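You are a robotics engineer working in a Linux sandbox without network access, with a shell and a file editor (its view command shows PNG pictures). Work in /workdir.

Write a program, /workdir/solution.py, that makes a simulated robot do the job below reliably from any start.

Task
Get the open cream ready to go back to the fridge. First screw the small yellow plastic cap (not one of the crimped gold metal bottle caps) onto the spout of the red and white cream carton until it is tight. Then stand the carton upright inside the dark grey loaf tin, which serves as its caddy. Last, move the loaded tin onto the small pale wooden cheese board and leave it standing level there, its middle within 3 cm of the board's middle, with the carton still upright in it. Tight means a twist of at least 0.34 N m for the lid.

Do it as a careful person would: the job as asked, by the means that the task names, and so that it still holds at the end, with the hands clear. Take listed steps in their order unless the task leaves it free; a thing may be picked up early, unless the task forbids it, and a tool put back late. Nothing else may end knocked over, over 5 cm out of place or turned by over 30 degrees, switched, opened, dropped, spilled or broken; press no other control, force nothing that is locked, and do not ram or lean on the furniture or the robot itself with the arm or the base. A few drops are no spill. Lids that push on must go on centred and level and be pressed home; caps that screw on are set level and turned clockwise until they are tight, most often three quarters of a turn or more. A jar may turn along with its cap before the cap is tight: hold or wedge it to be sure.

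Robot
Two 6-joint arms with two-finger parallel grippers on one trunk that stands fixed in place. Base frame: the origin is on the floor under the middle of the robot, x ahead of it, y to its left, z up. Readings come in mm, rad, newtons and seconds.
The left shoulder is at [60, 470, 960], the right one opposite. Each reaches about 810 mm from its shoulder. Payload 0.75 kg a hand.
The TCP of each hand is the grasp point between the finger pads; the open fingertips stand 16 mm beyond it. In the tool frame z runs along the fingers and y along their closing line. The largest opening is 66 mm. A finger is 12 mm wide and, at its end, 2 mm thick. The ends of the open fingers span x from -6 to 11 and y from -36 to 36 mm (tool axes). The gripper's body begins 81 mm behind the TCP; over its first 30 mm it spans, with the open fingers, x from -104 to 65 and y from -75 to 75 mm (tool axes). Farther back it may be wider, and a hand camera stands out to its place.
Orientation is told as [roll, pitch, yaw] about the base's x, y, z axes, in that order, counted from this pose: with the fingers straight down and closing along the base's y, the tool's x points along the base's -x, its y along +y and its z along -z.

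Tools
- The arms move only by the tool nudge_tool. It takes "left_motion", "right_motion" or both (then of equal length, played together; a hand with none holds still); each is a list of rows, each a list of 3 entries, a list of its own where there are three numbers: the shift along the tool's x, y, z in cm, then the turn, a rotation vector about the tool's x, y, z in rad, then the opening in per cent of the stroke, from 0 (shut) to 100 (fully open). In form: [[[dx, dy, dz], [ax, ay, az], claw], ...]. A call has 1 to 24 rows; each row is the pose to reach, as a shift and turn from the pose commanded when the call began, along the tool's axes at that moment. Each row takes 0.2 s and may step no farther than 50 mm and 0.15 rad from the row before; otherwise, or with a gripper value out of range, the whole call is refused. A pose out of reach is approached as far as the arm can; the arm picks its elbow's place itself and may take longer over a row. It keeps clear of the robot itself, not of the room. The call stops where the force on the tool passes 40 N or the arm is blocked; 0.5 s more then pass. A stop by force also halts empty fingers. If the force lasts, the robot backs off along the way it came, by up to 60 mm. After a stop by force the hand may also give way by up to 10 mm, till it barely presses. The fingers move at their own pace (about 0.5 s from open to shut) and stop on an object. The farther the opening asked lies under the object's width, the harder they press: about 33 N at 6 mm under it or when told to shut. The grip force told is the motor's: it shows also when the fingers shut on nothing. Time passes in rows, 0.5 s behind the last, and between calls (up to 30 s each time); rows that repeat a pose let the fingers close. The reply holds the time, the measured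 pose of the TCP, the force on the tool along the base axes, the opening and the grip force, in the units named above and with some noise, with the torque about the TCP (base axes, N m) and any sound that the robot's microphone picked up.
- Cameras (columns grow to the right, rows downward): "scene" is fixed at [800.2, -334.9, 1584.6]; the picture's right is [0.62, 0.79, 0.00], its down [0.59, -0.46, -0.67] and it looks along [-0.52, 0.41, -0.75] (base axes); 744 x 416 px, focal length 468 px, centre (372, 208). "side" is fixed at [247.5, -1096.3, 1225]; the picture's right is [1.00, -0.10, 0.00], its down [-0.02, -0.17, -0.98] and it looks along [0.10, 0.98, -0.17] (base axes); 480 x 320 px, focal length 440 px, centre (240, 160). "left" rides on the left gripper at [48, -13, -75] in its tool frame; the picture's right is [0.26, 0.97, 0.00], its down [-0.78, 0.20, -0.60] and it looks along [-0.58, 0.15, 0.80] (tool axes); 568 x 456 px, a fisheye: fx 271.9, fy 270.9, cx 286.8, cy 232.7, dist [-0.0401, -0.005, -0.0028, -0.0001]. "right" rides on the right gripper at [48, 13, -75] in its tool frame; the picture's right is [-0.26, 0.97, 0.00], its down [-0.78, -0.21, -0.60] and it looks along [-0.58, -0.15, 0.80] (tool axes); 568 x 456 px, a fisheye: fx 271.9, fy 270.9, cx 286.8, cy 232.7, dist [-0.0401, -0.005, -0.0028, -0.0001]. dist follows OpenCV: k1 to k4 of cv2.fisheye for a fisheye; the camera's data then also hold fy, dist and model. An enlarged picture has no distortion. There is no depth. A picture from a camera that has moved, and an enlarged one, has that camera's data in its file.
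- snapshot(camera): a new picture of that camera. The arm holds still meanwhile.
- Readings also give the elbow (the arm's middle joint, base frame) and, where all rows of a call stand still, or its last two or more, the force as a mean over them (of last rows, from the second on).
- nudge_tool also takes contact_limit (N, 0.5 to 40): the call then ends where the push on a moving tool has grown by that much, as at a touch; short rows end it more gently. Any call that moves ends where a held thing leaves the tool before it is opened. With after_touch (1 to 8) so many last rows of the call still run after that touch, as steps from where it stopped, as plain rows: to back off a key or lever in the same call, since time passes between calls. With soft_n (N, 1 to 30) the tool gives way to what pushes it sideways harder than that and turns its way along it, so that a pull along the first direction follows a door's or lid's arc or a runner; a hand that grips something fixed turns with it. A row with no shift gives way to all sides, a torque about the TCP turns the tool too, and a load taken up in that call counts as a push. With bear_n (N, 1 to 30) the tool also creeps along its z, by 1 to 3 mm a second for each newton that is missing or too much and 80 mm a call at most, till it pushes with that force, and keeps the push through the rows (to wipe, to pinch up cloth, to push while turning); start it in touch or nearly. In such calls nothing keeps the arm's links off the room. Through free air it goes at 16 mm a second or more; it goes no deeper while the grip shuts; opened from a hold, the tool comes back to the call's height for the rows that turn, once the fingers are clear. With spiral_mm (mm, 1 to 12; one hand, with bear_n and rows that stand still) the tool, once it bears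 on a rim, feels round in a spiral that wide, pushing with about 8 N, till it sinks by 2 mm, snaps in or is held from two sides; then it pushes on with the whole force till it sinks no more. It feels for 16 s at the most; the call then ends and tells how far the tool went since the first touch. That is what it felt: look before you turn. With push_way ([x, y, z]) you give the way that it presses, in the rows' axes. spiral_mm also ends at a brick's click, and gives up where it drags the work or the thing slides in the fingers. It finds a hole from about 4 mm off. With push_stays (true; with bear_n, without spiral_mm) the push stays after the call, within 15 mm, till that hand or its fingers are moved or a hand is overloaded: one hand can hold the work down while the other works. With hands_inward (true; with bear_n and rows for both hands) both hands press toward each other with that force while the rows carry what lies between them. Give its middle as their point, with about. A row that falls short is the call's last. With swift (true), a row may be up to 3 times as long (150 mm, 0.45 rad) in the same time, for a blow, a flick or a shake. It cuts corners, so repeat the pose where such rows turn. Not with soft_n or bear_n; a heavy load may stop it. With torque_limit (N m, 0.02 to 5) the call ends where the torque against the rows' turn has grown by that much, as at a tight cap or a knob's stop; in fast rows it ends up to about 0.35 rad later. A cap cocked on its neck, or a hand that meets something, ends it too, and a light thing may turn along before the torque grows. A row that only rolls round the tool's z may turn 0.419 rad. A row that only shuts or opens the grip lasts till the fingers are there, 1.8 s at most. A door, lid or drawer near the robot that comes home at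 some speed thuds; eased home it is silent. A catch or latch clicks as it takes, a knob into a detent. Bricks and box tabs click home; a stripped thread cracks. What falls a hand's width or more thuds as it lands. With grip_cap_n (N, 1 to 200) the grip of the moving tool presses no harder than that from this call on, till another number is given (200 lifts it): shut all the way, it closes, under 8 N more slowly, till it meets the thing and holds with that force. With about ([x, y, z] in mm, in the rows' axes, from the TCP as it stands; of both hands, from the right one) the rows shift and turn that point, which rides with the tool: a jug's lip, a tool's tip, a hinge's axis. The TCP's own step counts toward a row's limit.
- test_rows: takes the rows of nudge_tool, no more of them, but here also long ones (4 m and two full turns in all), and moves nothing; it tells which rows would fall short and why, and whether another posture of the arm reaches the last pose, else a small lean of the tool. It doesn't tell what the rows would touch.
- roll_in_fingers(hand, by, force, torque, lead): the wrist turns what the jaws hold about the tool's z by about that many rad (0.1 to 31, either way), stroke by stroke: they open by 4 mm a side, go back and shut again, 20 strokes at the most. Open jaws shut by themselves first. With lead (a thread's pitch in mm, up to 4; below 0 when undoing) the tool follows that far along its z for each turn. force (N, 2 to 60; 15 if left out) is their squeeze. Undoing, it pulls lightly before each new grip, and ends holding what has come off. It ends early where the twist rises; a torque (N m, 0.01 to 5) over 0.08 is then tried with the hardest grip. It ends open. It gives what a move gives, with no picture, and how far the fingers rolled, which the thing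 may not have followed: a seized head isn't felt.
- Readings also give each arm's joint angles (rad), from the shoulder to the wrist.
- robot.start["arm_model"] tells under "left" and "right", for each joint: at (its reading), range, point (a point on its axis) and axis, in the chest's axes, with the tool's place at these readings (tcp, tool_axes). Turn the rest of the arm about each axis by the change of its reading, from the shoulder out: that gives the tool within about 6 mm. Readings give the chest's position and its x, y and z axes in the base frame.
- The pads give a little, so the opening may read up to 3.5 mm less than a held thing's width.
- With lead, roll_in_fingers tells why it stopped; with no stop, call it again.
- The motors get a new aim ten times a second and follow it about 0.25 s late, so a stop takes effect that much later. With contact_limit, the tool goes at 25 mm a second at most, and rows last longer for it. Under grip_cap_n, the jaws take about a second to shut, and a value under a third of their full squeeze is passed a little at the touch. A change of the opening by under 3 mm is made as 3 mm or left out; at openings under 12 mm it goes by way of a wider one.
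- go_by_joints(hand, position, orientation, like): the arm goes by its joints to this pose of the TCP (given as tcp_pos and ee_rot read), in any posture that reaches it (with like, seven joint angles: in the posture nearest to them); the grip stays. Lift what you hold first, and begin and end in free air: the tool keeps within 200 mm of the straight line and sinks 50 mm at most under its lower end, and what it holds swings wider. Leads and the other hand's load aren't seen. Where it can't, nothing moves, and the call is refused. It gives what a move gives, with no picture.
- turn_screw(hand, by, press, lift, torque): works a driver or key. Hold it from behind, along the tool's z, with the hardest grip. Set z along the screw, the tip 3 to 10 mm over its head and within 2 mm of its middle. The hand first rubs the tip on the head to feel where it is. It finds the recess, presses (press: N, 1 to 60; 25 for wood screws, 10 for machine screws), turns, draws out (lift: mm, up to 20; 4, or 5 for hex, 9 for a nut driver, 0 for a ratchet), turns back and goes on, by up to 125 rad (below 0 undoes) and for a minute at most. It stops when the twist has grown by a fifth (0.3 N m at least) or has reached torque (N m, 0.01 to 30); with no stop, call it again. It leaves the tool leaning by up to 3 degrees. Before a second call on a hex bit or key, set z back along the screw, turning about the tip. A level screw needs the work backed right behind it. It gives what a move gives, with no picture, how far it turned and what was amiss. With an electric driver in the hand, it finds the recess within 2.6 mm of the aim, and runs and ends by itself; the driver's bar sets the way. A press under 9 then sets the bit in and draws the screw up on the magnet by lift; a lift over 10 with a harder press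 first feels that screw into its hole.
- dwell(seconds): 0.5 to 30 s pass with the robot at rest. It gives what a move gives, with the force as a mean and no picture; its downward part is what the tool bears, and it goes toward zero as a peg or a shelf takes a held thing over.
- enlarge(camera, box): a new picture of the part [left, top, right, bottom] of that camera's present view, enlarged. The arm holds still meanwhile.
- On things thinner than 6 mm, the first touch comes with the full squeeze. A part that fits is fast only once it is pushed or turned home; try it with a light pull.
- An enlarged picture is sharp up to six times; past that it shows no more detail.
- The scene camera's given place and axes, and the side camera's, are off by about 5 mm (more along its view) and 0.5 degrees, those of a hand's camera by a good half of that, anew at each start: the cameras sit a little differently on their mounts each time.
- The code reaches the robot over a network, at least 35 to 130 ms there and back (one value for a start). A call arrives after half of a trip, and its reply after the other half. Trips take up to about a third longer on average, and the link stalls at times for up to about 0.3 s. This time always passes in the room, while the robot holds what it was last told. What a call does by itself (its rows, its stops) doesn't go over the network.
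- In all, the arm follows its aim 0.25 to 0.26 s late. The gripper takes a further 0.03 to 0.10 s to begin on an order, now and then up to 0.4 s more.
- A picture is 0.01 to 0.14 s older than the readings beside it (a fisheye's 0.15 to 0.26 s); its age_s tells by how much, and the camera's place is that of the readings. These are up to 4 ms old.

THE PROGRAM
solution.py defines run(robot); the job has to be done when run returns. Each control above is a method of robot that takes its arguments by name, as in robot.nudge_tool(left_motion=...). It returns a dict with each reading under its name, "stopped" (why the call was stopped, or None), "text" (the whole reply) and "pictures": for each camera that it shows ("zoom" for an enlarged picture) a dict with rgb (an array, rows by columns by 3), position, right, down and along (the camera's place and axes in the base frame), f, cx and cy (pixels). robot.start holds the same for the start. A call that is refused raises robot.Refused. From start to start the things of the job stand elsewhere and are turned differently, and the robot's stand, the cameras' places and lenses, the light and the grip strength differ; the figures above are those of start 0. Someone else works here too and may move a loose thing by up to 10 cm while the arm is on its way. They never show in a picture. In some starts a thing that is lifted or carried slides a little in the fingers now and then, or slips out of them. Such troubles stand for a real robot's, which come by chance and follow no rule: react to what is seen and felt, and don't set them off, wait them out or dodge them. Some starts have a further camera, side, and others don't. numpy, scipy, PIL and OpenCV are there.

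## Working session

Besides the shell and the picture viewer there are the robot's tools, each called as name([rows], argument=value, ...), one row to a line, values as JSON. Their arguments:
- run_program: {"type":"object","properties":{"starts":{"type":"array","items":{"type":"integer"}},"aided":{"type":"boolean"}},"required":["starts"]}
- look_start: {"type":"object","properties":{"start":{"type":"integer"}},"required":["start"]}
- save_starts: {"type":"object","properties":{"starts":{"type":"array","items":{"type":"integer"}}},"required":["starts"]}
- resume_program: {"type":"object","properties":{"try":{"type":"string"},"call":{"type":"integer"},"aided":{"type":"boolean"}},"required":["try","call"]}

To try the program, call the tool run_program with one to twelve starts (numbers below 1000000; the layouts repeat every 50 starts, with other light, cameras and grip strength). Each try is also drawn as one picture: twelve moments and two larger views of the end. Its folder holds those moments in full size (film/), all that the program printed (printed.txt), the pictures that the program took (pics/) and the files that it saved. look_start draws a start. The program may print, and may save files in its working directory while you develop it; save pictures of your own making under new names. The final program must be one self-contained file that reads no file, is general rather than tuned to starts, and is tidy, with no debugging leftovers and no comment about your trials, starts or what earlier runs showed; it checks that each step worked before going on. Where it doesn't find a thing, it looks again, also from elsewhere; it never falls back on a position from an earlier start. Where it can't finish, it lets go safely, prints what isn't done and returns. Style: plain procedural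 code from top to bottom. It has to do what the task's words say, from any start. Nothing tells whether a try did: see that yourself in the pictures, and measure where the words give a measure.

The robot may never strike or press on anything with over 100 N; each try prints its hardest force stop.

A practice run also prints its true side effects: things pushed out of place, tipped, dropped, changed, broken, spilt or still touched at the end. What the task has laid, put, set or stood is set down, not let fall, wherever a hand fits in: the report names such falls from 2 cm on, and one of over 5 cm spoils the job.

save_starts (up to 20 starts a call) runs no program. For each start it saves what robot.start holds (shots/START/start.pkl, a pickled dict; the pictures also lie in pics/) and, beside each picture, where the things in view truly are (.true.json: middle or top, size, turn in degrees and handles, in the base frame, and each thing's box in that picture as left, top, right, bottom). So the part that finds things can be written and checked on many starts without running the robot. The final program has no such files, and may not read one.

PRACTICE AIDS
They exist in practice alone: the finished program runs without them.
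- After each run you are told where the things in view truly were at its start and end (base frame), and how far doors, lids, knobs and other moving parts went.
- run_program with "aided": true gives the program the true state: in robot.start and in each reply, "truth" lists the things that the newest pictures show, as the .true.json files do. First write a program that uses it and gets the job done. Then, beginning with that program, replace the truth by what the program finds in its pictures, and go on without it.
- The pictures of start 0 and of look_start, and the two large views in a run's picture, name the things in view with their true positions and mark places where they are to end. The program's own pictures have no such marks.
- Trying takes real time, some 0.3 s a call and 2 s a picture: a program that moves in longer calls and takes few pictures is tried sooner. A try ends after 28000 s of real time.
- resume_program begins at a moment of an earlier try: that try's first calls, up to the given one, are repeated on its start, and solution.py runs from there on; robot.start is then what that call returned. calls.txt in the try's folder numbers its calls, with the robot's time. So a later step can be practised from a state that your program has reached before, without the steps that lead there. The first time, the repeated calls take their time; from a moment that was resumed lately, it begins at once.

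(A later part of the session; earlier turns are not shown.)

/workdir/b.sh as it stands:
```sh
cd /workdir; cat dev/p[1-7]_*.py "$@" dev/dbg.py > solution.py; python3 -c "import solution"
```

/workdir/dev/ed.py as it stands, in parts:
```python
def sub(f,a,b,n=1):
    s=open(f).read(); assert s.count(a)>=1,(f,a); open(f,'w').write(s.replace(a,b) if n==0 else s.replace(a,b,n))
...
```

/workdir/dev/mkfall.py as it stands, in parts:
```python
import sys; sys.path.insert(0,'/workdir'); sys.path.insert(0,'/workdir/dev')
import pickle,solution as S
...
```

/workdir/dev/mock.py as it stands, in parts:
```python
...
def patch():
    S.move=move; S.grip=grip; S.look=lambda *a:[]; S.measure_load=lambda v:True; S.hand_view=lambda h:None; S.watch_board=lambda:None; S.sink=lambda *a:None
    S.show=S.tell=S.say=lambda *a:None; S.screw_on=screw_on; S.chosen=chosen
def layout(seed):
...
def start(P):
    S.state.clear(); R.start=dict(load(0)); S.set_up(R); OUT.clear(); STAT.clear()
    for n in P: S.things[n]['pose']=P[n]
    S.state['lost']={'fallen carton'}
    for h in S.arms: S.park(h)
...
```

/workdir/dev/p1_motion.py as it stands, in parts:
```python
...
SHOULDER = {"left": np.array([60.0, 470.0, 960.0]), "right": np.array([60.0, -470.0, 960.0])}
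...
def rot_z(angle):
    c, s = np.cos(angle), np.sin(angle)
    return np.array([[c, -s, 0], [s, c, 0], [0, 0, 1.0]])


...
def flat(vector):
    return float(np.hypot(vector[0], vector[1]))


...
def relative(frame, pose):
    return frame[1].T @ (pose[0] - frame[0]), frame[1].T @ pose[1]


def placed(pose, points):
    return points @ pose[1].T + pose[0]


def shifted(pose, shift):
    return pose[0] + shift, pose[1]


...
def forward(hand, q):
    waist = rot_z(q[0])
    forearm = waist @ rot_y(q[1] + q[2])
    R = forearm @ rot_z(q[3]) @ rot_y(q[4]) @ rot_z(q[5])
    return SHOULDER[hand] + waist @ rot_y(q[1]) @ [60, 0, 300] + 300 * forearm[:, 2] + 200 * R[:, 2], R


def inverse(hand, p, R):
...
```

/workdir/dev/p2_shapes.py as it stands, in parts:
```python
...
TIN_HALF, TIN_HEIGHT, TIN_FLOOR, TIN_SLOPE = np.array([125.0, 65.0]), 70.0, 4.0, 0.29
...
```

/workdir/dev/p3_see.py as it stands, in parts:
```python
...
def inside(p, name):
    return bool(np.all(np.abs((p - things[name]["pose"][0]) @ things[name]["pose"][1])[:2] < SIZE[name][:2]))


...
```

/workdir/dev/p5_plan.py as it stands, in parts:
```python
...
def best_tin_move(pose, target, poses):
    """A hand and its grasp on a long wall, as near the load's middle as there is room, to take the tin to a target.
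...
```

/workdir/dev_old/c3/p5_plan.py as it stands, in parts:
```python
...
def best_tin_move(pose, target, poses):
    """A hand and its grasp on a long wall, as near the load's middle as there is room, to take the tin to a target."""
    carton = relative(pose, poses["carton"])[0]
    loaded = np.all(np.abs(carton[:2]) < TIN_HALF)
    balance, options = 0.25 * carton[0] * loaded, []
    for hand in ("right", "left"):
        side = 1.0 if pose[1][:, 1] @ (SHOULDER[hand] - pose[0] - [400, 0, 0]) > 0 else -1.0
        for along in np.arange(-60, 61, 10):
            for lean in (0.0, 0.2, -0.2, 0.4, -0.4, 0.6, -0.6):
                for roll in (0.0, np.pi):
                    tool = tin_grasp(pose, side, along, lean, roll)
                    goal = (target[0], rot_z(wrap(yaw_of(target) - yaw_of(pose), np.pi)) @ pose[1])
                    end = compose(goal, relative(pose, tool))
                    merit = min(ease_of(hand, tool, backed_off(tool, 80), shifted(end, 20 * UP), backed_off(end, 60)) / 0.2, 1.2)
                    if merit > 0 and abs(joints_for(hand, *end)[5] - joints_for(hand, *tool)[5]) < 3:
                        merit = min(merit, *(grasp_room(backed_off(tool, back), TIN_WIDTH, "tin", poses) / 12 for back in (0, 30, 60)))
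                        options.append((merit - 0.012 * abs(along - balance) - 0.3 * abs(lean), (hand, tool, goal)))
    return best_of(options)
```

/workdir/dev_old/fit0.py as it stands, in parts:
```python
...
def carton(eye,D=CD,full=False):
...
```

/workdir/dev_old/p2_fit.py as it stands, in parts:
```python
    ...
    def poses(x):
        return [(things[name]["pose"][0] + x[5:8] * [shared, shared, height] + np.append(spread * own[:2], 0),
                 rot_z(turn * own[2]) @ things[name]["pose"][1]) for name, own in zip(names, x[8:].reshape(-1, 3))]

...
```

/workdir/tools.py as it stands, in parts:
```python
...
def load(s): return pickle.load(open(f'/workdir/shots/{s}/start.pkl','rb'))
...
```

run_program(starts=[32,33])

```text
start 32: the program ran to its end; ended at 535 s after 297 calls; force stops 27, the hardest at 40 N; side effects: none; picture: runs/052_start32/film.png
truly, at the start (base frame, mm): light cream carton middle [446.0, 242.0, 926.0], turned 68.0 degrees; loaf tin top [407.0, 56.0, 864.0], turned 90.0 degrees; loaf tin middle [407.0, 56.0, 895.0], turned 90.0 degrees; cheese board middle [575.0, 46.0, 872.0], turned 90.0 degrees; lid middle [470.0, 306.0, 865.0], turned 90.0 degrees
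truly, at the end (base frame, mm): light cream carton middle [389.0, -168.0, 930.0], turned 5.0 degrees; loaf tin top [401.0, -120.0, 864.0], turned 81.0 degrees; loaf tin middle [401.0, -120.0, 895.0], turned 81.0 degrees; cheese board middle [575.0, 46.0, 872.0], turned 90.0 degrees; lid middle [389.0, -168.0, 995.0], turned -63.0 degrees
trouble: the left hand was stopped: stopped in row 11 (left hand): the force on the tool passed its limit at 40 N (the readings are from after the stop); the commanded pose is now the measured one
trouble: the left hand was stopped: stopped in row 6 (left hand): the force on the tool passed its limit at 40 N (the readings are from after the stop); the commanded pose is now the measured one
trouble: the left hand was stopped: stopped in row 6 (left hand): the force on the tool passed its limit at 40 N (the readings are from after the stop); the commanded pose is now the measured one
trouble: the left hand was stopped: stopped in row 7 (left hand): the force on the tool passed its limit at 40 N (the readings are from after the stop); the commanded pose is now the measured one
trouble: the left hand was stopped: stopped in row 11 (left hand): the force on the tool passed its limit at 40 N (the readings are from after the stop); the commanded pose is now the measured one
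trouble: the left hand was stopped: stopped in row 8 (left hand): the force on the tool passed its limit at 40 N (the readings are from after the stop); the commanded pose is now the measured one
trouble: the left hand was stopped: stopped in row 4 (left hand): the force on the tool passed its limit at 40 N (the readings are from after the stop); the commanded pose is now the measured one
trouble: the left hand was stopped: stopped in row 7 (left hand): the force on the tool passed its limit at 40 N (the readings are from after the stop); the commanded pose is now the measured one
trouble: the left hand was stopped: stopped in row 9 (left hand): the force on the tool passed its limit at 40 N (the readings are from after the stop); the commanded pose is now the measured one
not done: the tin does not stand on the board

start 33: the program ran to its end; ended at 211 s after 126 calls; force stops 1, the hardest at 40 N; side effects: none; picture: runs/052_start33/film.png
truly, at the start (base frame, mm): light cream carton middle [482.0, 296.0, 926.0], turned -165.0 degrees; loaf tin top [381.0, -66.0, 864.0], turned 90.0 degrees; loaf tin middle [381.0, -66.0, 895.0], turned 90.0 degrees; cheese board middle [525.0, 8.0, 872.0], turned 90.0 degrees; lid middle [420.0, 268.0, 865.0], turned 90.0 degrees; crown cap middle [615.0, -564.0, 863.0], turned 90.0 degrees; walnut middle [635.0, -395.0, 875.0], turned 90.0 degrees
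truly, at the end (base frame, mm): light cream carton middle [512.0, -46.0, 955.0], turned 88.0 degrees; loaf tin top [527.0, 8.0, 889.0], turned 88.0 degrees; loaf tin middle [527.0, 8.0, 920.0], turned 88.0 degrees; cheese board middle [525.0, 8.0, 872.0], turned 90.0 degrees; lid middle [512.0, -46.0, 1020.0], turned -109.0 degrees
done
```

```bash
cd /workdir && grep -v "candidate\|seen\|load " runs/052_start32/trace.txt | cut -c1-190 | awk -F'#' '{split($2,a,"]"); if (a[1]>=95 && a[1]<=160) print}' | head -60; echo ----; grep -B3 -A3 STOPPED runs/052_start33/trace.txt | grep -v candidate | cut -c1-190
cat > dev/t60.py <<'E'
import sys,pickle; sys.path.insert(0,'/workdir')
import numpy as np, solution as S, glob
from scipy.spatial.transform import Rotation
np.set_printoptions(precision=2,suppress=True,linewidth=200)
for run in sys.argv[1:]:
    L=pickle.load(open(f'/workdir/runs/{run}/log.pkl','rb'))
    for e in L:
        r=e['r']
        if r.get('stopped'):
            h='left' if 'left_motion' in e['kw'] else 'right'
            p=np.array(r[h+'_tcp_pos']); R=Rotation.from_euler('xyz',r[h+'_ee_rot']).as_matrix()@S.DOWN
            print(run,e['n'],h,e['snap']['arms'][h]['load'],p.round(),S.inverse(h,p,R),r[h+'_force'],r['stopped'][:18],len(e['kw'][h+'_motion']))
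E
python3 dev/t60.py 052_start32 052_start33 | head -40
```

```text
[162 #95] lifted r p [ 437.9  127.7 1029.7] F [ 8.9 22.3 -3.1] M [-0.1, 0.12, -0.24] o 53.60 g 14.20 q5 -102.61 
[170 #98] over [ 389.7 -186.  1035.9] r p [ 388.5 -186.2 1041.8] F [ 4.3  4.8 -4.3] M [-0.02, 0.03, 0.15] o 53.60 g 14.10 q5 -62.78 
[175 #102] low r p [ 388.9 -186.4  969.1] F [1.4 2.1 5.9] M [-0.01, 0.42, 0.19] o 53.60 g 14.10 q5 -42.32 
[178 #103] down [ 389.6 -185.9  953.5] goal [ 408.2 -181.   864. ] r p [ 388.6 -185.3  958.7] F [-1.1 -1.6  2.7] M [-0.07, -0.58, -0.19] o 53.60 g 14.60 q5 -38.89 
[179 #104] let go r p [ 387.1 -185.   955.3] F [0.  0.3 1. ] M [-0.01, -0.26, -0.09] o 65.50 g 0.00 q5 -38.23 
[181 #106] tin grasp left [ 3.1 53.3 46.3] [ -62.3   41.    68.9  -12.3   24.8 -143.7]
[201 #115] close on tin miss [ 2.5 -2.7 -1.8]
[202 #116] gripped l p [ 351.5 -125.4  902.5] F [-3.6  4.   1. ] M [-0.15, 0.04, 0.11] o 3.50 g 32.90 q5 -144.21 
[204 #117] lifted l p [ 353.1 -126.7  909.3] F [ 2.2 -3.4 -8.3] M [0.52, 0.62, -0.14] o 3.50 g 33.30 q5 -146.03 
[208 #119] over [ 351.8 -126.6  950.4] l p [ 350.5 -127.3  917.8] F [  8.4 -17.8 -15.8] M [0.08, 0.25, 0.03] o 3.50 g 33.40 q5 -149.23 
[208 #121] STOPPED stopped in row 4 (left hand): the force on the tool passed its limit at 40 N (the readings are from after the stop); the commanded pose is now the mea
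[210 #122] STOPPED stopped in row 6 (left hand): the force on the tool passed its limit at 40 N (the readings are from after the stop); the commanded pose is now the mea
[212 #123] STOPPED stopped in row 11 (left hand): the force on the tool passed its limit at 40 N (the readings are from after the stop); the commanded pose is now the me
[215 #123] TROUBLE the left hand was stopped: stopped in row 11 (left hand): the force on the tool passed its limit at 40 N (the readings are from after the stop); the commanded pose is now 
[216 #124] let go l p [ 348.7 -126.5  912.4] F [-4.4  8.8 -3.6] M [-0.25, -0.08, 0.04] o 34.50 g 0.10 q5 -149.95 
[224 #128] tin grasp left [ 3.1 53.3 46.3] [ -62.3   40.6   69.7  -12.6   24.6 -143.6]
[240 #135] close on tin miss [ 2.8 -0.9 -0.3]
[241 #136] gripped l p [ 348.2 -120.7  904. ] F [-1.1  2.6  0.5] M [0.07, 0.19, 0.0] o 3.50 g 32.70 q5 -144.55 
[243 #137] lifted l p [ 346.6 -119.5  904.9] F [-0.4 -2.4 -4.6] M [-0.13, 0.14, 0.04] o 3.50 g 32.70 q5 -146.35 
[246 #140] STOPPED stopped in row 3 (left hand): the force on the tool passed its limit at 40 N (the readings are from after the stop); the commanded pose is now the mea
[248 #141] STOPPED stopped in row 6 (left hand): the force on the tool passed its limit at 40 N (the readings are from after the stop); the commanded pose is now the mea
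[249 #141] TROUBLE the left hand was stopped: stopped in row 6 (left hand): the force on the tool passed its limit at 40 N (the readings are from after the stop); the commanded pose is now t
[250 #142] let go l p [ 344.1 -120.3  909.1] F [0.2 0.9 0.1] M [0.41, 0.2, -0.07] o 33.50 g 0.10 q5 -150.23 
[258 #146] tin grasp left [11.5 53.8 48. ] [ -63.3   41.4   64.5   -2.2   36.2 -152.6]
[274 #153] close on tin miss [ 1.5 -1.1 -1.8]
[275 #154] gripped l p [ 344.  -112.4  905.6] F [-2.   4.3  0.4] M [-0.11, 0.11, 0.04] o 3.60 g 33.10 q5 -153.91 
[276 #155] lifted l p [ 342.6 -109.9  908.1] F [-4.9  7.9 -6.9] M [-0.08, 0.31, 0.04] o 3.60 g 33.00 q5 -154.63 
[280 #158] STOPPED stopped in row 3 (left hand): the force on the tool passed its limit at 40 N (the readings are from after the stop); the commanded pose is now the mea
[281 #159] STOPPED stopped in row 6 (left hand): the force on the tool passed its limit at 40 N (the readings are from after the stop); the commanded pose is now the mea
[283 #159] TROUBLE the left hand was stopped: stopped in row 6 (left hand): the force on the tool passed its limit at 40 N (the readings are from after the stop); the commanded pose is now t
[284 #160] lifted l p [ 342.6 -114.2  938.2] F [  5.9 -10.4  -0.2] M [0.43, 0.31, -0.03] o 9.20 g 33.40 q5 -155.65 
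----
[178 #105] STOPPED stopped in row 4 (left hand): the force on the tool passed its limit at 40 N (the readings are from after the stop); the commanded pose is now the mea
[182 #106] over [324.8 -54.2 952.7] l p [326.8 -57.9 947.3] F [  8.6 -16.3  -6.4] M [0.48, 0.4, -0.04] o 3.60 g 32.80 q5 -148.89 
[182 #107]   seen scene+ board [524.5   9.8] 90 q0.80
052_start32 121 left tin [ 352. -127.  912.] [-1.09  0.72  1.15 -0.14  0.54 -2.61] [-4.7, 7.4, -3.5] stopped in row 4 ( 6
052_start32 122 left tin [ 351. -130.  913.] [-1.1   0.72  1.16 -0.15  0.51 -2.62] [1.2, -2.1, -0.8] stopped in row 6 ( 8
052_start32 123 left tin [ 351. -128.  911.] [-1.1   0.72  1.16 -0.13  0.52 -2.63] [1.7, -2.4, -0.2] stopped in row 11  11
052_start32 140 left tin [ 346. -122.  908.] [-1.1   0.7   1.2  -0.14  0.52 -2.62] [-3.0, 7.2, -3.7] stopped in row 3 ( 9
052_start32 141 left tin [ 347. -123.  907.] [-1.1   0.7   1.2  -0.14  0.5  -2.63] [-2.8, 7.7, -3.8] stopped in row 6 ( 12
052_start32 158 left tin [ 343. -112.  913.] [-1.12  0.71  1.1  -0.02  0.72 -2.72] [1.0, -1.5, -0.7] stopped in row 3 ( 9
052_start32 159 left tin [ 343. -111.  911.] [-1.12  0.71  1.1  -0.01  0.72 -2.73] [1.1, -3.4, -0.7] stopped in row 6 ( 11
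052_start32 181 left tin [ 352. -114.  921.] [-1.1   0.72  1.05 -0.05  0.76 -2.66] [-7.2, 13.9, -5.7] stopped in row 4 ( 5
052_start32 182 left tin [ 351. -114.  914.] [-1.1   0.73  1.07 -0.06  0.73 -2.66] [-2.4, 4.4, -2.7] stopped in row 4 ( 7
052_start32 183 left tin [ 351. -113.  909.] [-1.1   0.73  1.08 -0.05  0.71 -2.66] [-0.4, 1.8, -2.6] stopped in row 7 ( 10
052_start32 200 left tin [ 347. -107.  913.] [-1.1   0.7   1.11 -0.06  0.72 -2.65] [-3.5, 8.2, -3.6] stopped in row 3 ( 8
052_start32 201 left tin [ 349. -109.  914.] [-1.1   0.71  1.1  -0.06  0.72 -2.64] [-5.0, 10.9, -4.8] stopped in row 11  11
052_start32 218 left tin [ 344. -100.  911.] [-1.09  0.68  1.17 -0.09  0.7  -2.59] [1.2, -2.7, -1.5] stopped in row 2 ( 9
052_start32 219 left tin [ 344. -100.  910.] [-1.09  0.68  1.17 -0.09  0.69 -2.59] [-1.4, 3.4, -2.2] stopped in row 8 ( 11
052_start32 221 left tin [ 347. -102.  911.] [-1.08  0.68  1.18 -0.11  0.67 -2.57] [1.8, -1.9, -1.3] stopped in row 3 ( 5
052_start32 242 left tin [ 352. -105.  920.] [-1.07  0.7   1.1  -0.13  0.74 -2.52] [-4.7, 9.0, -4.7] stopped in row 4 ( 6
052_start32 243 left tin [ 351. -107.  916.] [-1.08  0.7   1.11 -0.13  0.72 -2.53] [-3.4, 6.7, -4.2] stopped in row 5 ( 7
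052_start32 244 left tin [ 350. -105.  909.] [-1.08  0.7   1.13 -0.14  0.7  -2.53] [-9.5, 17.2, -4.8] stopped in row 4 ( 10
052_start32 261 left tin [ 346. -102.  914.] [-1.08  0.68  1.16 -0.15  0.7  -2.5 ] [1.0, -2.0, -2.3] stopped in row 3 ( 9
052_start32 262 left tin [ 345. -101.  910.] [-1.08  0.68  1.16 -0.14  0.7  -2.52] [-1.8, 5.2, -1.5] stopped in row 7 ( 11
052_start32 264 left tin [ 346. -100.  907.] [-1.07  0.68  1.17 -0.17  0.69 -2.49] [-5.9, 12.5, -4.0] stopped in row 3 ( 5
052_start32 285 left tin [ 348. -104.  922.] [-1.07  0.69  1.12 -0.18  0.74 -2.44] [-6.2, 11.2, -5.7] stopped in row 4 ( 5
052_start32 286 left tin [ 349. -107.  921.] [-1.07  0.69  1.12 -0.19  0.72 -2.44] [-6.0, 11.6, -6.1] stopped in row 6 ( 7
052_start32 287 left tin [ 348. -107.  918.] [-1.07  0.7   1.12 -0.19  0.72 -2.44] [-4.7, 10.2, -3.8] stopped in row 9 ( 9
052_start32 289 left tin [ 349. -103.  908.] [-1.06  0.7   1.15 -0.22  0.69 -2.4 ] [-12.6, 22.0, -7.3] stopped in row 3 ( 4
052_start32 290 left tin [ 350. -106.  904.] [-1.06  0.7   1.17 -0.24  0.64 -2.37] [-5.7, 11.1, -5.3] stopped in row 5 ( 5
052_start32 292 left tin [ 350. -105.  904.] [-1.06  0.69  1.19 -0.25  0.63 -2.36] [-9.7, 17.7, -3.4] stopped in row 3 ( 7
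052_start33 105 left tin [326. -59. 937.] [-1.09  0.47  1.45 -0.1   0.58 -2.58] [-0.7, -1.3, -2.1] stopped in row 4 ( 5
```

```bash
cd /workdir && cat > dev/t61.py <<'E'
"reach of the arm at each carry of the tin"
import sys,pickle,glob,os; sys.path.insert(0,'/workdir')
import numpy as np, solution as S
from scipy.spatial.transform import Rotation
rows=[]
for d in sorted(glob.glob('/workdir/runs/0[3-5]*')):
    if not os.path.exists(d+'/log.pkl') or os.path.basename(d)<'036': continue
    try: L=pickle.load(open(d+'/log.pkl','rb'))
    except Exception: continue
    cur=None
    for e in L:
        if e['name']!='nudge_tool': continue
        h='left' if 'left_motion' in e['kw'] else 'right'; a=e['snap']['arms'][h]; r=e['r']
        if a['load']=='tin':
            p=np.array(r[h+'_tcp_pos']); R=Rotation.from_euler('xyz',r[h+'_ee_rot']).as_matrix()@S.DOWN; q=S.inverse(h,p,R)
            lag=S.forward(h,a['aim'])[0][2]-p[2]
            if cur is None: cur=dict(run=os.path.basename(d),h=h[0],loaded='carton' in a['held'],s=[],stops=0); rows.append(cur)
            cur['s'].append((S.flat(p-S.SHOULDER[h]),q[1],q[2],lag,np.linalg.norm(r[h+'_force']),S.flat(p-200*R[:,2]-S.SHOULDER[h]))); cur['stops']+=bool(r['stopped'])
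        elif cur is not None and cur['h']==h[0]: cur=None
pickle.dump(rows,open('/tmp/reach.pkl','wb'))
def line(c):
    s=np.array(c['s']); k=s[:,0].argmax()
    return '%-14s %s %s lift r%.0f w%.0f q1 %.2f q2 %.2f | far r%.0f w%.0f q1 %.2f q2 %.2f | lag %.0f F %.0f stops %d'%(c['run'],c['h'],'full ' if c['loaded'] else 'empty',s[0,0],s[0,5],s[0,1],s[0,2],s[k,0],s[k,5],s[:,1].max(),s[:,2].min(),s[:,3].max(),s[:,4].max(),c['stops'])
print(len(rows))
seen=set(); R=[c for c in rows if not(c['run']=='052_start32' and c['loaded'] and (c['run'] in seen or seen.add(c['run'])))]
print('by lift'); [print(line(c)) for c in sorted(R,key=lambda c:-c['s'][0][1])[:24]]
print('by far'); [print(line(c)) for c in sorted(R,key=lambda c:-max(s[1] for s in c['s']))[:12]]
print('stops'); [print(line(c)) for c in R if c['stops']]
E
python3 dev/t61.py
```

```text
107
by lift
052_start32    l full  lift r665 w524 q1 0.72 q2 1.21 | far r667 w526 q1 0.72 q2 1.14 | lag 63 F 25 stops 3
036_start112   l full  lift r598 w480 q1 0.54 q2 1.45 | far r598 w480 q1 0.54 q2 1.45 | lag 6 F 5 stops 0
036_start112   l full  lift r598 w480 q1 0.54 q2 1.45 | far r598 w480 q1 0.54 q2 1.45 | lag 6 F 3 stops 0
036_start112   l full  lift r597 w479 q1 0.54 q2 1.45 | far r597 w479 q1 0.54 q2 1.45 | lag 7 F 3 stops 0
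036_start112   l full  lift r598 w480 q1 0.54 q2 1.44 | far r598 w480 q1 0.54 q2 1.44 | lag 6 F 2 stops 0
036_start112   l full  lift r596 w479 q1 0.54 q2 1.45 | far r596 w479 q1 0.54 q2 1.45 | lag 7 F 8 stops 0
036_start112   l full  lift r596 w478 q1 0.54 q2 1.46 | far r596 w478 q1 0.54 q2 1.46 | lag 7 F 3 stops 0
036_start112   l full  lift r596 w477 q1 0.53 q2 1.46 | far r596 w477 q1 0.53 q2 1.46 | lag 7 F 9 stops 0
052_start32    r empty lift r594 w473 q1 0.52 q2 1.49 | far r595 w476 q1 0.52 q2 1.47 | lag 25 F 8 stops 0
036_start112   l full  lift r588 w472 q1 0.51 q2 1.49 | far r588 w472 q1 0.51 q2 1.49 | lag 7 F 0 stops 0
041_start209   r empty lift r588 w465 q1 0.50 q2 1.53 | far r588 w466 q1 0.50 q2 1.51 | lag 22 F 9 stops 0
052_start33    l full  lift r590 w466 q1 0.49 q2 1.52 | far r615 w496 q1 0.56 q2 1.28 | lag 45 F 22 stops 1
036_start166   l full  lift r579 w457 q1 0.47 q2 1.57 | far r599 w486 q1 0.53 q2 1.34 | lag 32 F 19 stops 0
036_start116   l full  lift r576 w453 q1 0.46 q2 1.59 | far r601 w487 q1 0.52 q2 1.35 | lag 30 F 22 stops 0
042_start306   r empty lift r536 w461 q1 0.45 q2 1.52 | far r537 w464 q1 0.45 q2 1.49 | lag 20 F 10 stops 0
041_start306   r empty lift r537 w461 q1 0.45 q2 1.51 | far r538 w464 q1 0.45 q2 1.49 | lag 19 F 11 stops 0
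047_start406   r empty lift r534 w459 q1 0.44 q2 1.53 | far r534 w459 q1 0.44 q2 1.51 | lag 21 F 9 stops 0
050_start416   l full  lift r567 w444 q1 0.44 q2 1.64 | far r590 w475 q1 0.49 q2 1.42 | lag 28 F 13 stops 0
047_start403   l full  lift r561 w441 q1 0.42 q2 1.65 | far r614 w501 q1 0.58 q2 1.25 | lag 28 F 18 stops 0
050_start453   l full  lift r560 w439 q1 0.42 q2 1.66 | far r613 w499 q1 0.57 q2 1.27 | lag 27 F 13 stops 0
047_start410   r full  lift r487 w415 q1 0.31 q2 1.74 | far r492 w419 q1 0.31 q2 1.68 | lag 24 F 11 stops 0
042_start310   r empty lift r497 w405 q1 0.31 q2 1.80 | far r500 w408 q1 0.31 q2 1.78 | lag 14 F 12 stops 0
047_start410   r full  lift r489 w398 q1 0.28 q2 1.83 | far r578 w489 q1 0.51 q2 1.30 | lag 19 F 20 stops 0
047_start408   r full  lift r480 w397 q1 0.25 q2 1.82 | far r553 w471 q1 0.44 q2 1.38 | lag 19 F 18 stops 0
by far
036_start111   r full  lift r368 w298 q1 -0.03 q2 2.20 | far r525 w557 q1 0.80 q2 0.72 | lag 20 F 25 stops 0
052_start32    l full  lift r665 w524 q1 0.72 q2 1.21 | far r667 w526 q1 0.72 q2 1.14 | lag 63 F 25 stops 3
042_start306   r full  lift r461 w343 q1 0.20 q2 2.09 | far r645 w528 q1 0.70 q2 1.10 | lag 25 F 22 stops 0
042_start9     r full  lift r436 w307 q1 0.10 q2 2.23 | far r660 w527 q1 0.69 q2 1.12 | lag 26 F 18 stops 0
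048_start27    r full  lift r460 w332 q1 0.17 q2 2.14 | far r649 w526 q1 0.69 q2 1.13 | lag 25 F 14 stops 0
041_start306   r full  lift r461 w343 q1 0.20 q2 2.10 | far r643 w525 q1 0.68 q2 1.13 | lag 26 F 21 stops 0
042_start9     l empty lift r422 w313 q1 0.07 q2 2.19 | far r637 w521 q1 0.68 q2 1.19 | lag 33 F 10 stops 0
047_start406   r full  lift r464 w346 q1 0.20 q2 2.08 | far r640 w521 q1 0.68 q2 1.17 | lag 25 F 19 stops 0
041_start209   r full  lift r439 w318 q1 0.13 q2 2.19 | far r655 w521 q1 0.67 q2 1.15 | lag 24 F 12 stops 0
047_start409   r full  lift r425 w295 q1 0.07 q2 2.28 | far r654 w520 q1 0.67 q2 1.16 | lag 25 F 18 stops 0
047_start409   l empty lift r422 w314 q1 0.08 q2 2.19 | far r634 w514 q1 0.65 q2 1.21 | lag 12 F 10 stops 0
050_start412   r full  lift r399 w304 q1 0.01 q2 2.20 | far r602 w509 q1 0.59 q2 1.16 | lag 20 F 24 stops 0
stops
052_start32    l full  lift r665 w524 q1 0.72 q2 1.21 | far r667 w526 q1 0.72 q2 1.14 | lag 63 F 25 stops 3
052_start33    l full  lift r590 w466 q1 0.49 q2 1.52 | far r615 w496 q1 0.56 q2 1.28 | lag 45 F 22 stops 1
```

```bash
cd /workdir && grep -n "def best_tin_move" -A22 dev/p5_plan.py | head -30; grep -n "def serve_tin" -A36 dev/p7_job.py; grep -n "def shift_tin" -A32 dev/p6_handle.py; cat dev/ed.py
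```

```text
289:def best_tin_move(pose, target, poses):
290-    """A hand and its grasp on a long wall, as near the load's middle as there is room, to take the tin to a target.
291-
292-    An arm that reaches far can still hold the loaded tin, but it can hardly lift it."""
293-    balance, options = 0.4 * relative(pose, poses["carton"])[0][0] * inside(poses["carton"][0], "tin"), []
294-    goal = (target[0], rot_z(wrap(yaw_of(target) - yaw_of(pose), np.pi)) @ pose[1])
295-    for hand in ("right", "left"):
296-        side = 1.0 if pose[1][:, 1] @ (SHOULDER[hand] - pose[0] - [400, 0, 0]) > 0 else -1.0
297-        for along in np.arange(-60, 61, 10):
298-            for lean in np.linspace(-0.75, 0.75, 11):
299-                tool = tin_grasp(pose, hand, side, along, lean)
300-                end = compose(goal, relative(pose, tool))
301-                first, last = joints_for(hand, *tool), joints_for(hand, *end)
302-                merit = min(ease_of(hand, tool, backed_off(tool, 90), shifted(end, 20 * UP), backed_off(end, 70)) / 0.2, 1.2)
303-                if merit > 0 and abs(last[5] - first[5]) < 3:
304-                    merit = min(merit, *(grasp_room(backed_off(tool, back), TIN_WIDTH, "tin", poses) / 10 for back in (0, 30, 60)))
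305-                    merit *= np.interp(first[1], [0.45, 0.65], [1.0, 0.45])
306-                    options.append((merit - 0.01 * abs(along - balance) - 0.2 * abs(lean), (hand, tool, goal)))
307-    return best_of(options)
308-
309-
310-def on_board():
311-    return shifted(things["board"]["pose"], BOARD_HEIGHT * UP)
223:def serve_tin():
224-    """Take the loaded tin by its wall and carry it onto the board in short steps, watching the board and the hold.
225-
226-    A wider opening tells that the tin has slid till its thick rim caught, where it hangs with its far side dipped:
227-    then it is set down for a new grip, or carried higher if it is over the board already."""
228-    hand, tool, _ = chosen(best_tin_move(things["tin"]["pose"], on_board(), standing()), "take the tin")
229-    say('tin grasp', hand, relative(things['tin']['pose'], tool)[0], np.degrees(joints_for(hand, *tool)))
230-    park(OTHER[hand])
231-    if not take(hand, "tin", tool):
232-        return
233-    lift(hand)
234-    gripped, hanging = arms[hand]["gripped"], False
235-    for _ in range(20):
236-        if opening(hand) > 6.2 and not hanging:
237-            arms[hand]["held"] = {name: shifted(pose, -16 * gripped["tin"][1][:, 2]) for name, pose in gripped.items()}
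238-            hanging = True
239-            say('hangs from rim', pose_of('tin')[0]); tell('tin')
240-        watch_board()
241-        board, below = things["board"]["pose"], on_table_below("tin")
242-        rest, turn = board[0] - below[0], wrap(yaw_of(board) - yaw_of(below), np.pi)
243-        if hanging and distance_to(placed(below, thing_points("tin")), "board", board) > 3:
244-            set_down(hand, below)
245-            return find("tin", "carton", first=hand)
246-        if max(flat(rest), 80 * abs(turn)) < 6:
247-            return set_down(hand, (board[0] + BOARD_HEIGHT * UP, rot_z(turn) @ below[1]))
248-        clear = pose_of("tin")[0][2] > TABLE + BOARD_HEIGHT + (22 if hanging else 8)
249-        share = clear * min(1.0, 35 / max(flat(rest), 150 * abs(turn)))
250-        carry(hand, (below[0] + share * rest + BOARD_HEIGHT * UP, rot_z(share * turn) @ below[1]), 42.0 if hanging else 22.0)
251-    raise Trouble("the tin did not get over the board")
252-
253-
254-# ---------------------------------------------------------------- the job
255-
256-def clear_hand(hand):
257-    """Set down what the hand holds where it was taken, and draw it back."""
258-    name = arms[hand]["load"]
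259-    if name == "cap" and np.linalg.norm(pose_of("cap")[0] - pose_of("carton")[0] - SPOUT_TOP * UP) < 14:
238:def shift_tin(target):
239-    hand, tool, goal = chosen(best_tin_move(things["tin"]["pose"], target, standing()), "take the tin")
240-    park(OTHER[hand])
241-    if take(hand, "tin", tool):
242-        put(hand, goal)
243-        park(hand)
244-        find("tin")
245-
246-
247-def make_room():
248-    """Move one thing, so that one hand can hold the carton while the other picks up the cap and screws it on."""
249-    poses = standing()
250-    merit, spot = best_work_spot(without(poses, "carton"))
251-    say('spot', merit, spot and spot[0])
252-    if merit > 0.62:
253-        return move_carton(spot)
254-    spots = work_spots(without(poses, "carton", "cap"))
255-    if "cap" in poses and spots and spots[0][0] > 0.75:
256-        merit, choice = best_cap_move(poses, spots[0][1])
257-        if merit > 0.3:
258-            if take("left", "cap", choice[0]):
259-                put("left", choice[1])
260-            return
261-    if poses["tin"][0][1] > -115 or not spots:
262-        shift_tin((np.array([poses["tin"][0][0], min(poses["tin"][0][1] - 40, -130), TABLE]), rot_z(np.pi / 2)))
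263-    else:
264-        move_carton(max((spot for _, spot in spots), key=lambda spot: min(flat(spot[0] - pose[0]) for pose in poses.values())))
265-
266-
267-def hold_carton():
268-    """Take the carton from the side with the right hand, after making room for that if need be."""
269-    merit, tool = best_hold(things["carton"]["pose"], without(standing(), "carton"))
270-    say('as it is', merit)
def sub(f,a,b,n=1):
    s=open(f).read(); assert s.count(a)>=1,(f,a); open(f,'w').write(s.replace(a,b) if n==0 else s.replace(a,b,n))
def cut(f,a,b,new):
    "replace from the text a up to (not including) the text b"
    s=open(f).read(); i=s.index(a); j=s.index(b,i+1) if b else len(s); open(f,'w').write(s[:i]+new+s[j:])
```

```bash
cd /workdir/dev && python3 - <<'E'
from ed import *
sub('p5_plan.py','''                    merit *= np.interp(first[1], [0.45, 0.65], [1.0, 0.45])
''','''                    merit *= np.interp(first[1], [0.42, 0.56] if loaded else [0.5, 0.66], [1.0, 0.0])
''')
sub('p5_plan.py','''    balance, options = 0.4 * relative(pose, poses["carton"])[0][0] * inside(poses["carton"][0], "tin"), []
''','''    carton = relative(pose, poses["carton"])[0]
    loaded = bool(np.all(np.abs(carton[:2]) < TIN_HALF))
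    balance, options = 0.4 * carton[0] * loaded, []
''')
E
cd .. && sh b.sh && cat > dev/t62.py <<'E'
import sys; sys.path.insert(0,'/workdir'); sys.path.insert(0,'/workdir/dev')
import numpy as np, solution as S, mock, time
mock.patch(); mock.start(mock.layout(0))
R=S.rot_z(np.pi/2)
for bx in (525,575,620):
  print('board x',bx,' tin y ->',list(range(-220,101,40)))
  for by in (-140,-60,-20,20,50,90,130):
    out=[]
    for ty in range(-220,101,40):
        tin=(np.array([min(bx-165,420),ty,860.]),R); b=(np.array([bx,by,860.]),R); best=(-1,None)
        for al in (55,-55):
            P={'tin':tin,'board':b,'carton':(S.placed(tin,np.array([al,0,4.])),R)}
            m,c=S.best_tin_move(tin,S.shifted(b,25*S.UP),P)
            if m>best[0]: best=(m,c[0][0])
        out.append('%s%5.2f'%(best[1] or '-',best[0]))
    print('%5d'%by,*out,sep='  ',flush=True)
E
time python3 dev/t62.py
```

```text
board x 525  tin y -> [-220, -180, -140, -100, -60, -20, 20, 60, 100]
 -140  r 0.96  r 0.96  r 0.96  r 0.96  r 0.96  r 0.96  r 0.96  r 0.71  r 0.31
  -60  r 0.96  r 0.96  r 0.96  r 0.96  r 0.96  r 0.96  r 0.96  r 0.71  l 0.52
  -20  r 0.96  r 0.87  r 0.87  r 0.87  r 0.87  r 0.87  r 0.96  r 0.71  l 0.53
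   20  r 0.74  r 0.74  r 0.74  r 0.53  l 0.71  l 0.96  l 0.87  l 0.87  l 0.87
   50  r 0.67  r 0.67  r 0.67  r 0.52  l 0.71  l 0.96  l 0.96  l 0.96  l 0.96
   90  r 0.27  r 0.27  r 0.27  l 0.31  l 0.71  l 0.96  l 0.96  l 0.96  l 0.96
  130  l-0.17  l-0.11  l-0.08  l 0.31  l 0.71  l 0.96  l 0.96  l 0.96  l 0.96
board x 575  tin y -> [-220, -180, -140, -100, -60, -20, 20, 60, 100]
 -140  r 0.96  r 0.96  r 0.96  r 0.96  r 0.96  r 0.96  r 0.82  r 0.42  r-0.08
  -60  r 0.94  r 0.94  r 0.94  r 0.94  r 0.94  r 0.94  r 0.82  r 0.42  l-0.01
  -20  r 0.74  r 0.74  r 0.74  r 0.74  r 0.74  r 0.65  r 0.56  r 0.42  l 0.39
   20  r 0.39  r 0.39  r 0.39  r 0.39  l 0.42  l 0.56  l 0.65  l 0.74  l 0.74
   50  r 0.09  r 0.09  r 0.09  r 0.09  l 0.42  l 0.80  l 0.85  l 0.85  l 0.85
   90  l-0.17  l-0.14  l-0.11  l-0.08  l 0.42  l 0.82  l 0.96  l 0.96  l 0.96
  130  l-0.17  l-0.14  l-0.11  l-0.08  l 0.42  l 0.82  l 0.96  l 0.96  l 0.96
board x 620  tin y -> [-220, -180, -140, -100, -60, -20, 20, 60, 100]
 -140  r 0.96  r 0.96  r 0.96  r 0.96  r 0.96  r 0.96  r 0.76  r 0.36  r-0.08
  -60  r 0.53  r 0.53  r 0.53  r 0.53  r 0.53  r 0.53  r 0.49  r 0.23  r-0.08
  -20  r 0.13  r 0.13  r 0.13  r 0.13  r 0.13  r 0.13  r 0.13  r 0.09  r-0.11
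   20  l-0.23  l-0.14  l-0.11  l-0.11  l 0.09  l 0.13  l 0.13  l 0.13  l 0.13
   50  l-0.23  l-0.14  l-0.11  l-0.11  l 0.18  l 0.41  l 0.43  l 0.43  l 0.43
   90  l-0.23  l-0.14  l-0.11  l-0.08  l 0.36  l 0.58  l 0.74  l 0.74  l 0.74
  130  l-0.23  l-0.14  l-0.11  l-0.08  l 0.36  l 0.76  l 0.90  l 0.90  l 0.90
real	0m50.002s
user	0m49.790s
sys	0m0.065s
```

```bash
cd /workdir && cat > dev/t63.py <<'E'
import sys; sys.path.insert(0,'/workdir'); sys.path.insert(0,'/workdir/dev')
import numpy as np, solution as S, mock, time
mock.patch(); mock.start(mock.layout(0))
R=S.rot_z(np.pi/2)
def P(tin,b,al): return {'tin':tin,'board':b,'carton':(S.placed(tin,np.array([al,0,4.])),tin[1])}
for bx,by,ty in ((575,50,-130),(575,50,-220),(575,110,-130),(525,110,-130),(620,60,-130),(575,-140,100),(575,-60,100)):
    b=(np.array([bx,by,860.]),R); x=min(bx-165,420); tin=(np.array([x,ty,860.]),R)
    for al in (-55,-35,55):
        out=[]
        for wx in (x,x-20):
          for wy in range(-70,61,20):
            w=(np.array([wx,wy,860.]),R)
            m1,c1=S.best_tin_move(tin,w,P(tin,b,al)); m2,c2=S.best_tin_move(w,S.shifted(b,25*S.UP),P(w,b,al))
            out.append((min(m1,m2),wx,wy,c1[0][0],round(m1,2),c2[0][0],round(m2,2),round(S.relative(tin,c1[1])[0][0])))
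        print(bx,by,ty,al,[(round(o[0],2),)+o[1:] for o in sorted(out,reverse=True)[:2]],flush=True)
E
time python3 dev/t63.py | sed 's/np.float64//g'
```

```text
575 50 -130 -55 [((0.66), 390, -50, 'r', (0.66), 'l', (0.66), 17), ((0.65), 410, -30, 'r', (0.65), 'l', (0.72), 25)]
575 50 -130 -35 [((0.54), 390, -70, 'r', (0.54), 'l', (0.54), 37), ((0.53), 410, -50, 'r', (0.53), 'l', (0.6), 45)]
575 50 -130 55 [((0.09), 410, 10, 'r', (0.96), 'r', (0.09), -2), ((0.09), 410, -10, 'r', (0.96), 'r', (0.09), -2)]
575 50 -220 -55 [((0.66), 390, -50, 'r', (0.66), 'l', (0.66), 17), ((0.65), 410, -30, 'r', (0.65), 'l', (0.72), 25)]
575 50 -220 -35 [((0.54), 390, -70, 'r', (0.54), 'l', (0.54), 37), ((0.53), 410, -50, 'r', (0.53), 'l', (0.6), 45)]
575 50 -220 55 [((0.09), 410, 10, 'r', (0.96), 'r', (0.09), -2), ((0.09), 410, -10, 'r', (0.96), 'r', (0.09), -2)]
575 110 -130 -55 [((0.66), 390, -50, 'r', (0.66), 'l', (0.66), 17), ((0.65), 410, -30, 'r', (0.65), 'l', (0.72), 25)]
575 110 -130 -35 [((0.54), 390, -70, 'r', (0.54), 'l', (0.54), 37), ((0.53), 410, -50, 'r', (0.53), 'l', (0.6), 45)]
575 110 -130 55 [((0.14), 390, 50, 'r', (0.96), 'l', (0.14), -2), ((-0.01), 410, 50, 'r', (0.96), 'l', (-0.01), -2)]
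525 110 -130 -55 [((0.52), 360, -50, 'r', (0.52), 'l', (0.81), 32), ((0.52), 360, -70, 'r', (0.52), 'l', (0.61), 32)]
525 110 -130 -35 [((0.4), 360, -70, 'r', (0.4), 'l', (0.69), 52), ((0.31), 360, -50, 'r', (0.31), 'l', (0.84), 27)]
525 110 -130 55 [((0.48), 360, 50, 'r', (0.96), 'l', (0.48), 0), ((0.37), 360, 30, 'r', (0.96), 'l', (0.37), 0)]
620 60 -130 -55 [((0.53), 400, -10, 'r', (0.58), 'l', (0.53), 25), ((0.51), 420, -10, 'r', (0.52), 'l', (0.51), 32)]
620 60 -130 -35 [((0.42), 400, -30, 'r', (0.46), 'l', (0.42), 45), ((0.4), 420, -30, 'r', (0.4), 'l', (0.53), 52)]
620 60 -130 55 [((-0.08), 420, -50, 'r', (0.96), 'l', (-0.08), -2), ((-0.08), 420, -70, 'r', (0.96), 'l', (-0.08), -2)]
575 -140 100 -55 [((0.4), 410, -70, 'l', (0.94), 'r', (0.4), 2), ((0.4), 390, -50, 'l', (0.96), 'r', (0.4), 0)]
575 -140 100 -35 [((0.12), 390, -70, 'l', (0.84), 'r', (0.12), 22), ((-0.04), 410, 30, 'l', (0.84), 'r', (-0.04), 22)]
575 -140 100 55 [((0.66), 390, 50, 'l', (0.66), 'r', (0.66), -17), ((0.65), 410, 30, 'l', (0.65), 'r', (0.72), -25)]
575 -60 100 -55 [((-0.01), 410, 50, 'l', (0.96), 'l', (-0.01), 0), ((-0.01), 410, 30, 'l', (0.96), 'l', (-0.01), 0)]
575 -60 100 -35 [((0.07), 410, 50, 'l', (0.84), 'l', (0.07), 22), ((0.07), 410, 30, 'l', (0.84), 'l', (0.07), 22)]
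575 -60 100 55 [((0.66), 390, 50, 'l', (0.66), 'r', (0.66), -17), ((0.65), 410, 30, 'l', (0.65), 'r', (0.72), -25)]
real	1m38.963s
user	1m37.830s
sys	0m0.076s
```

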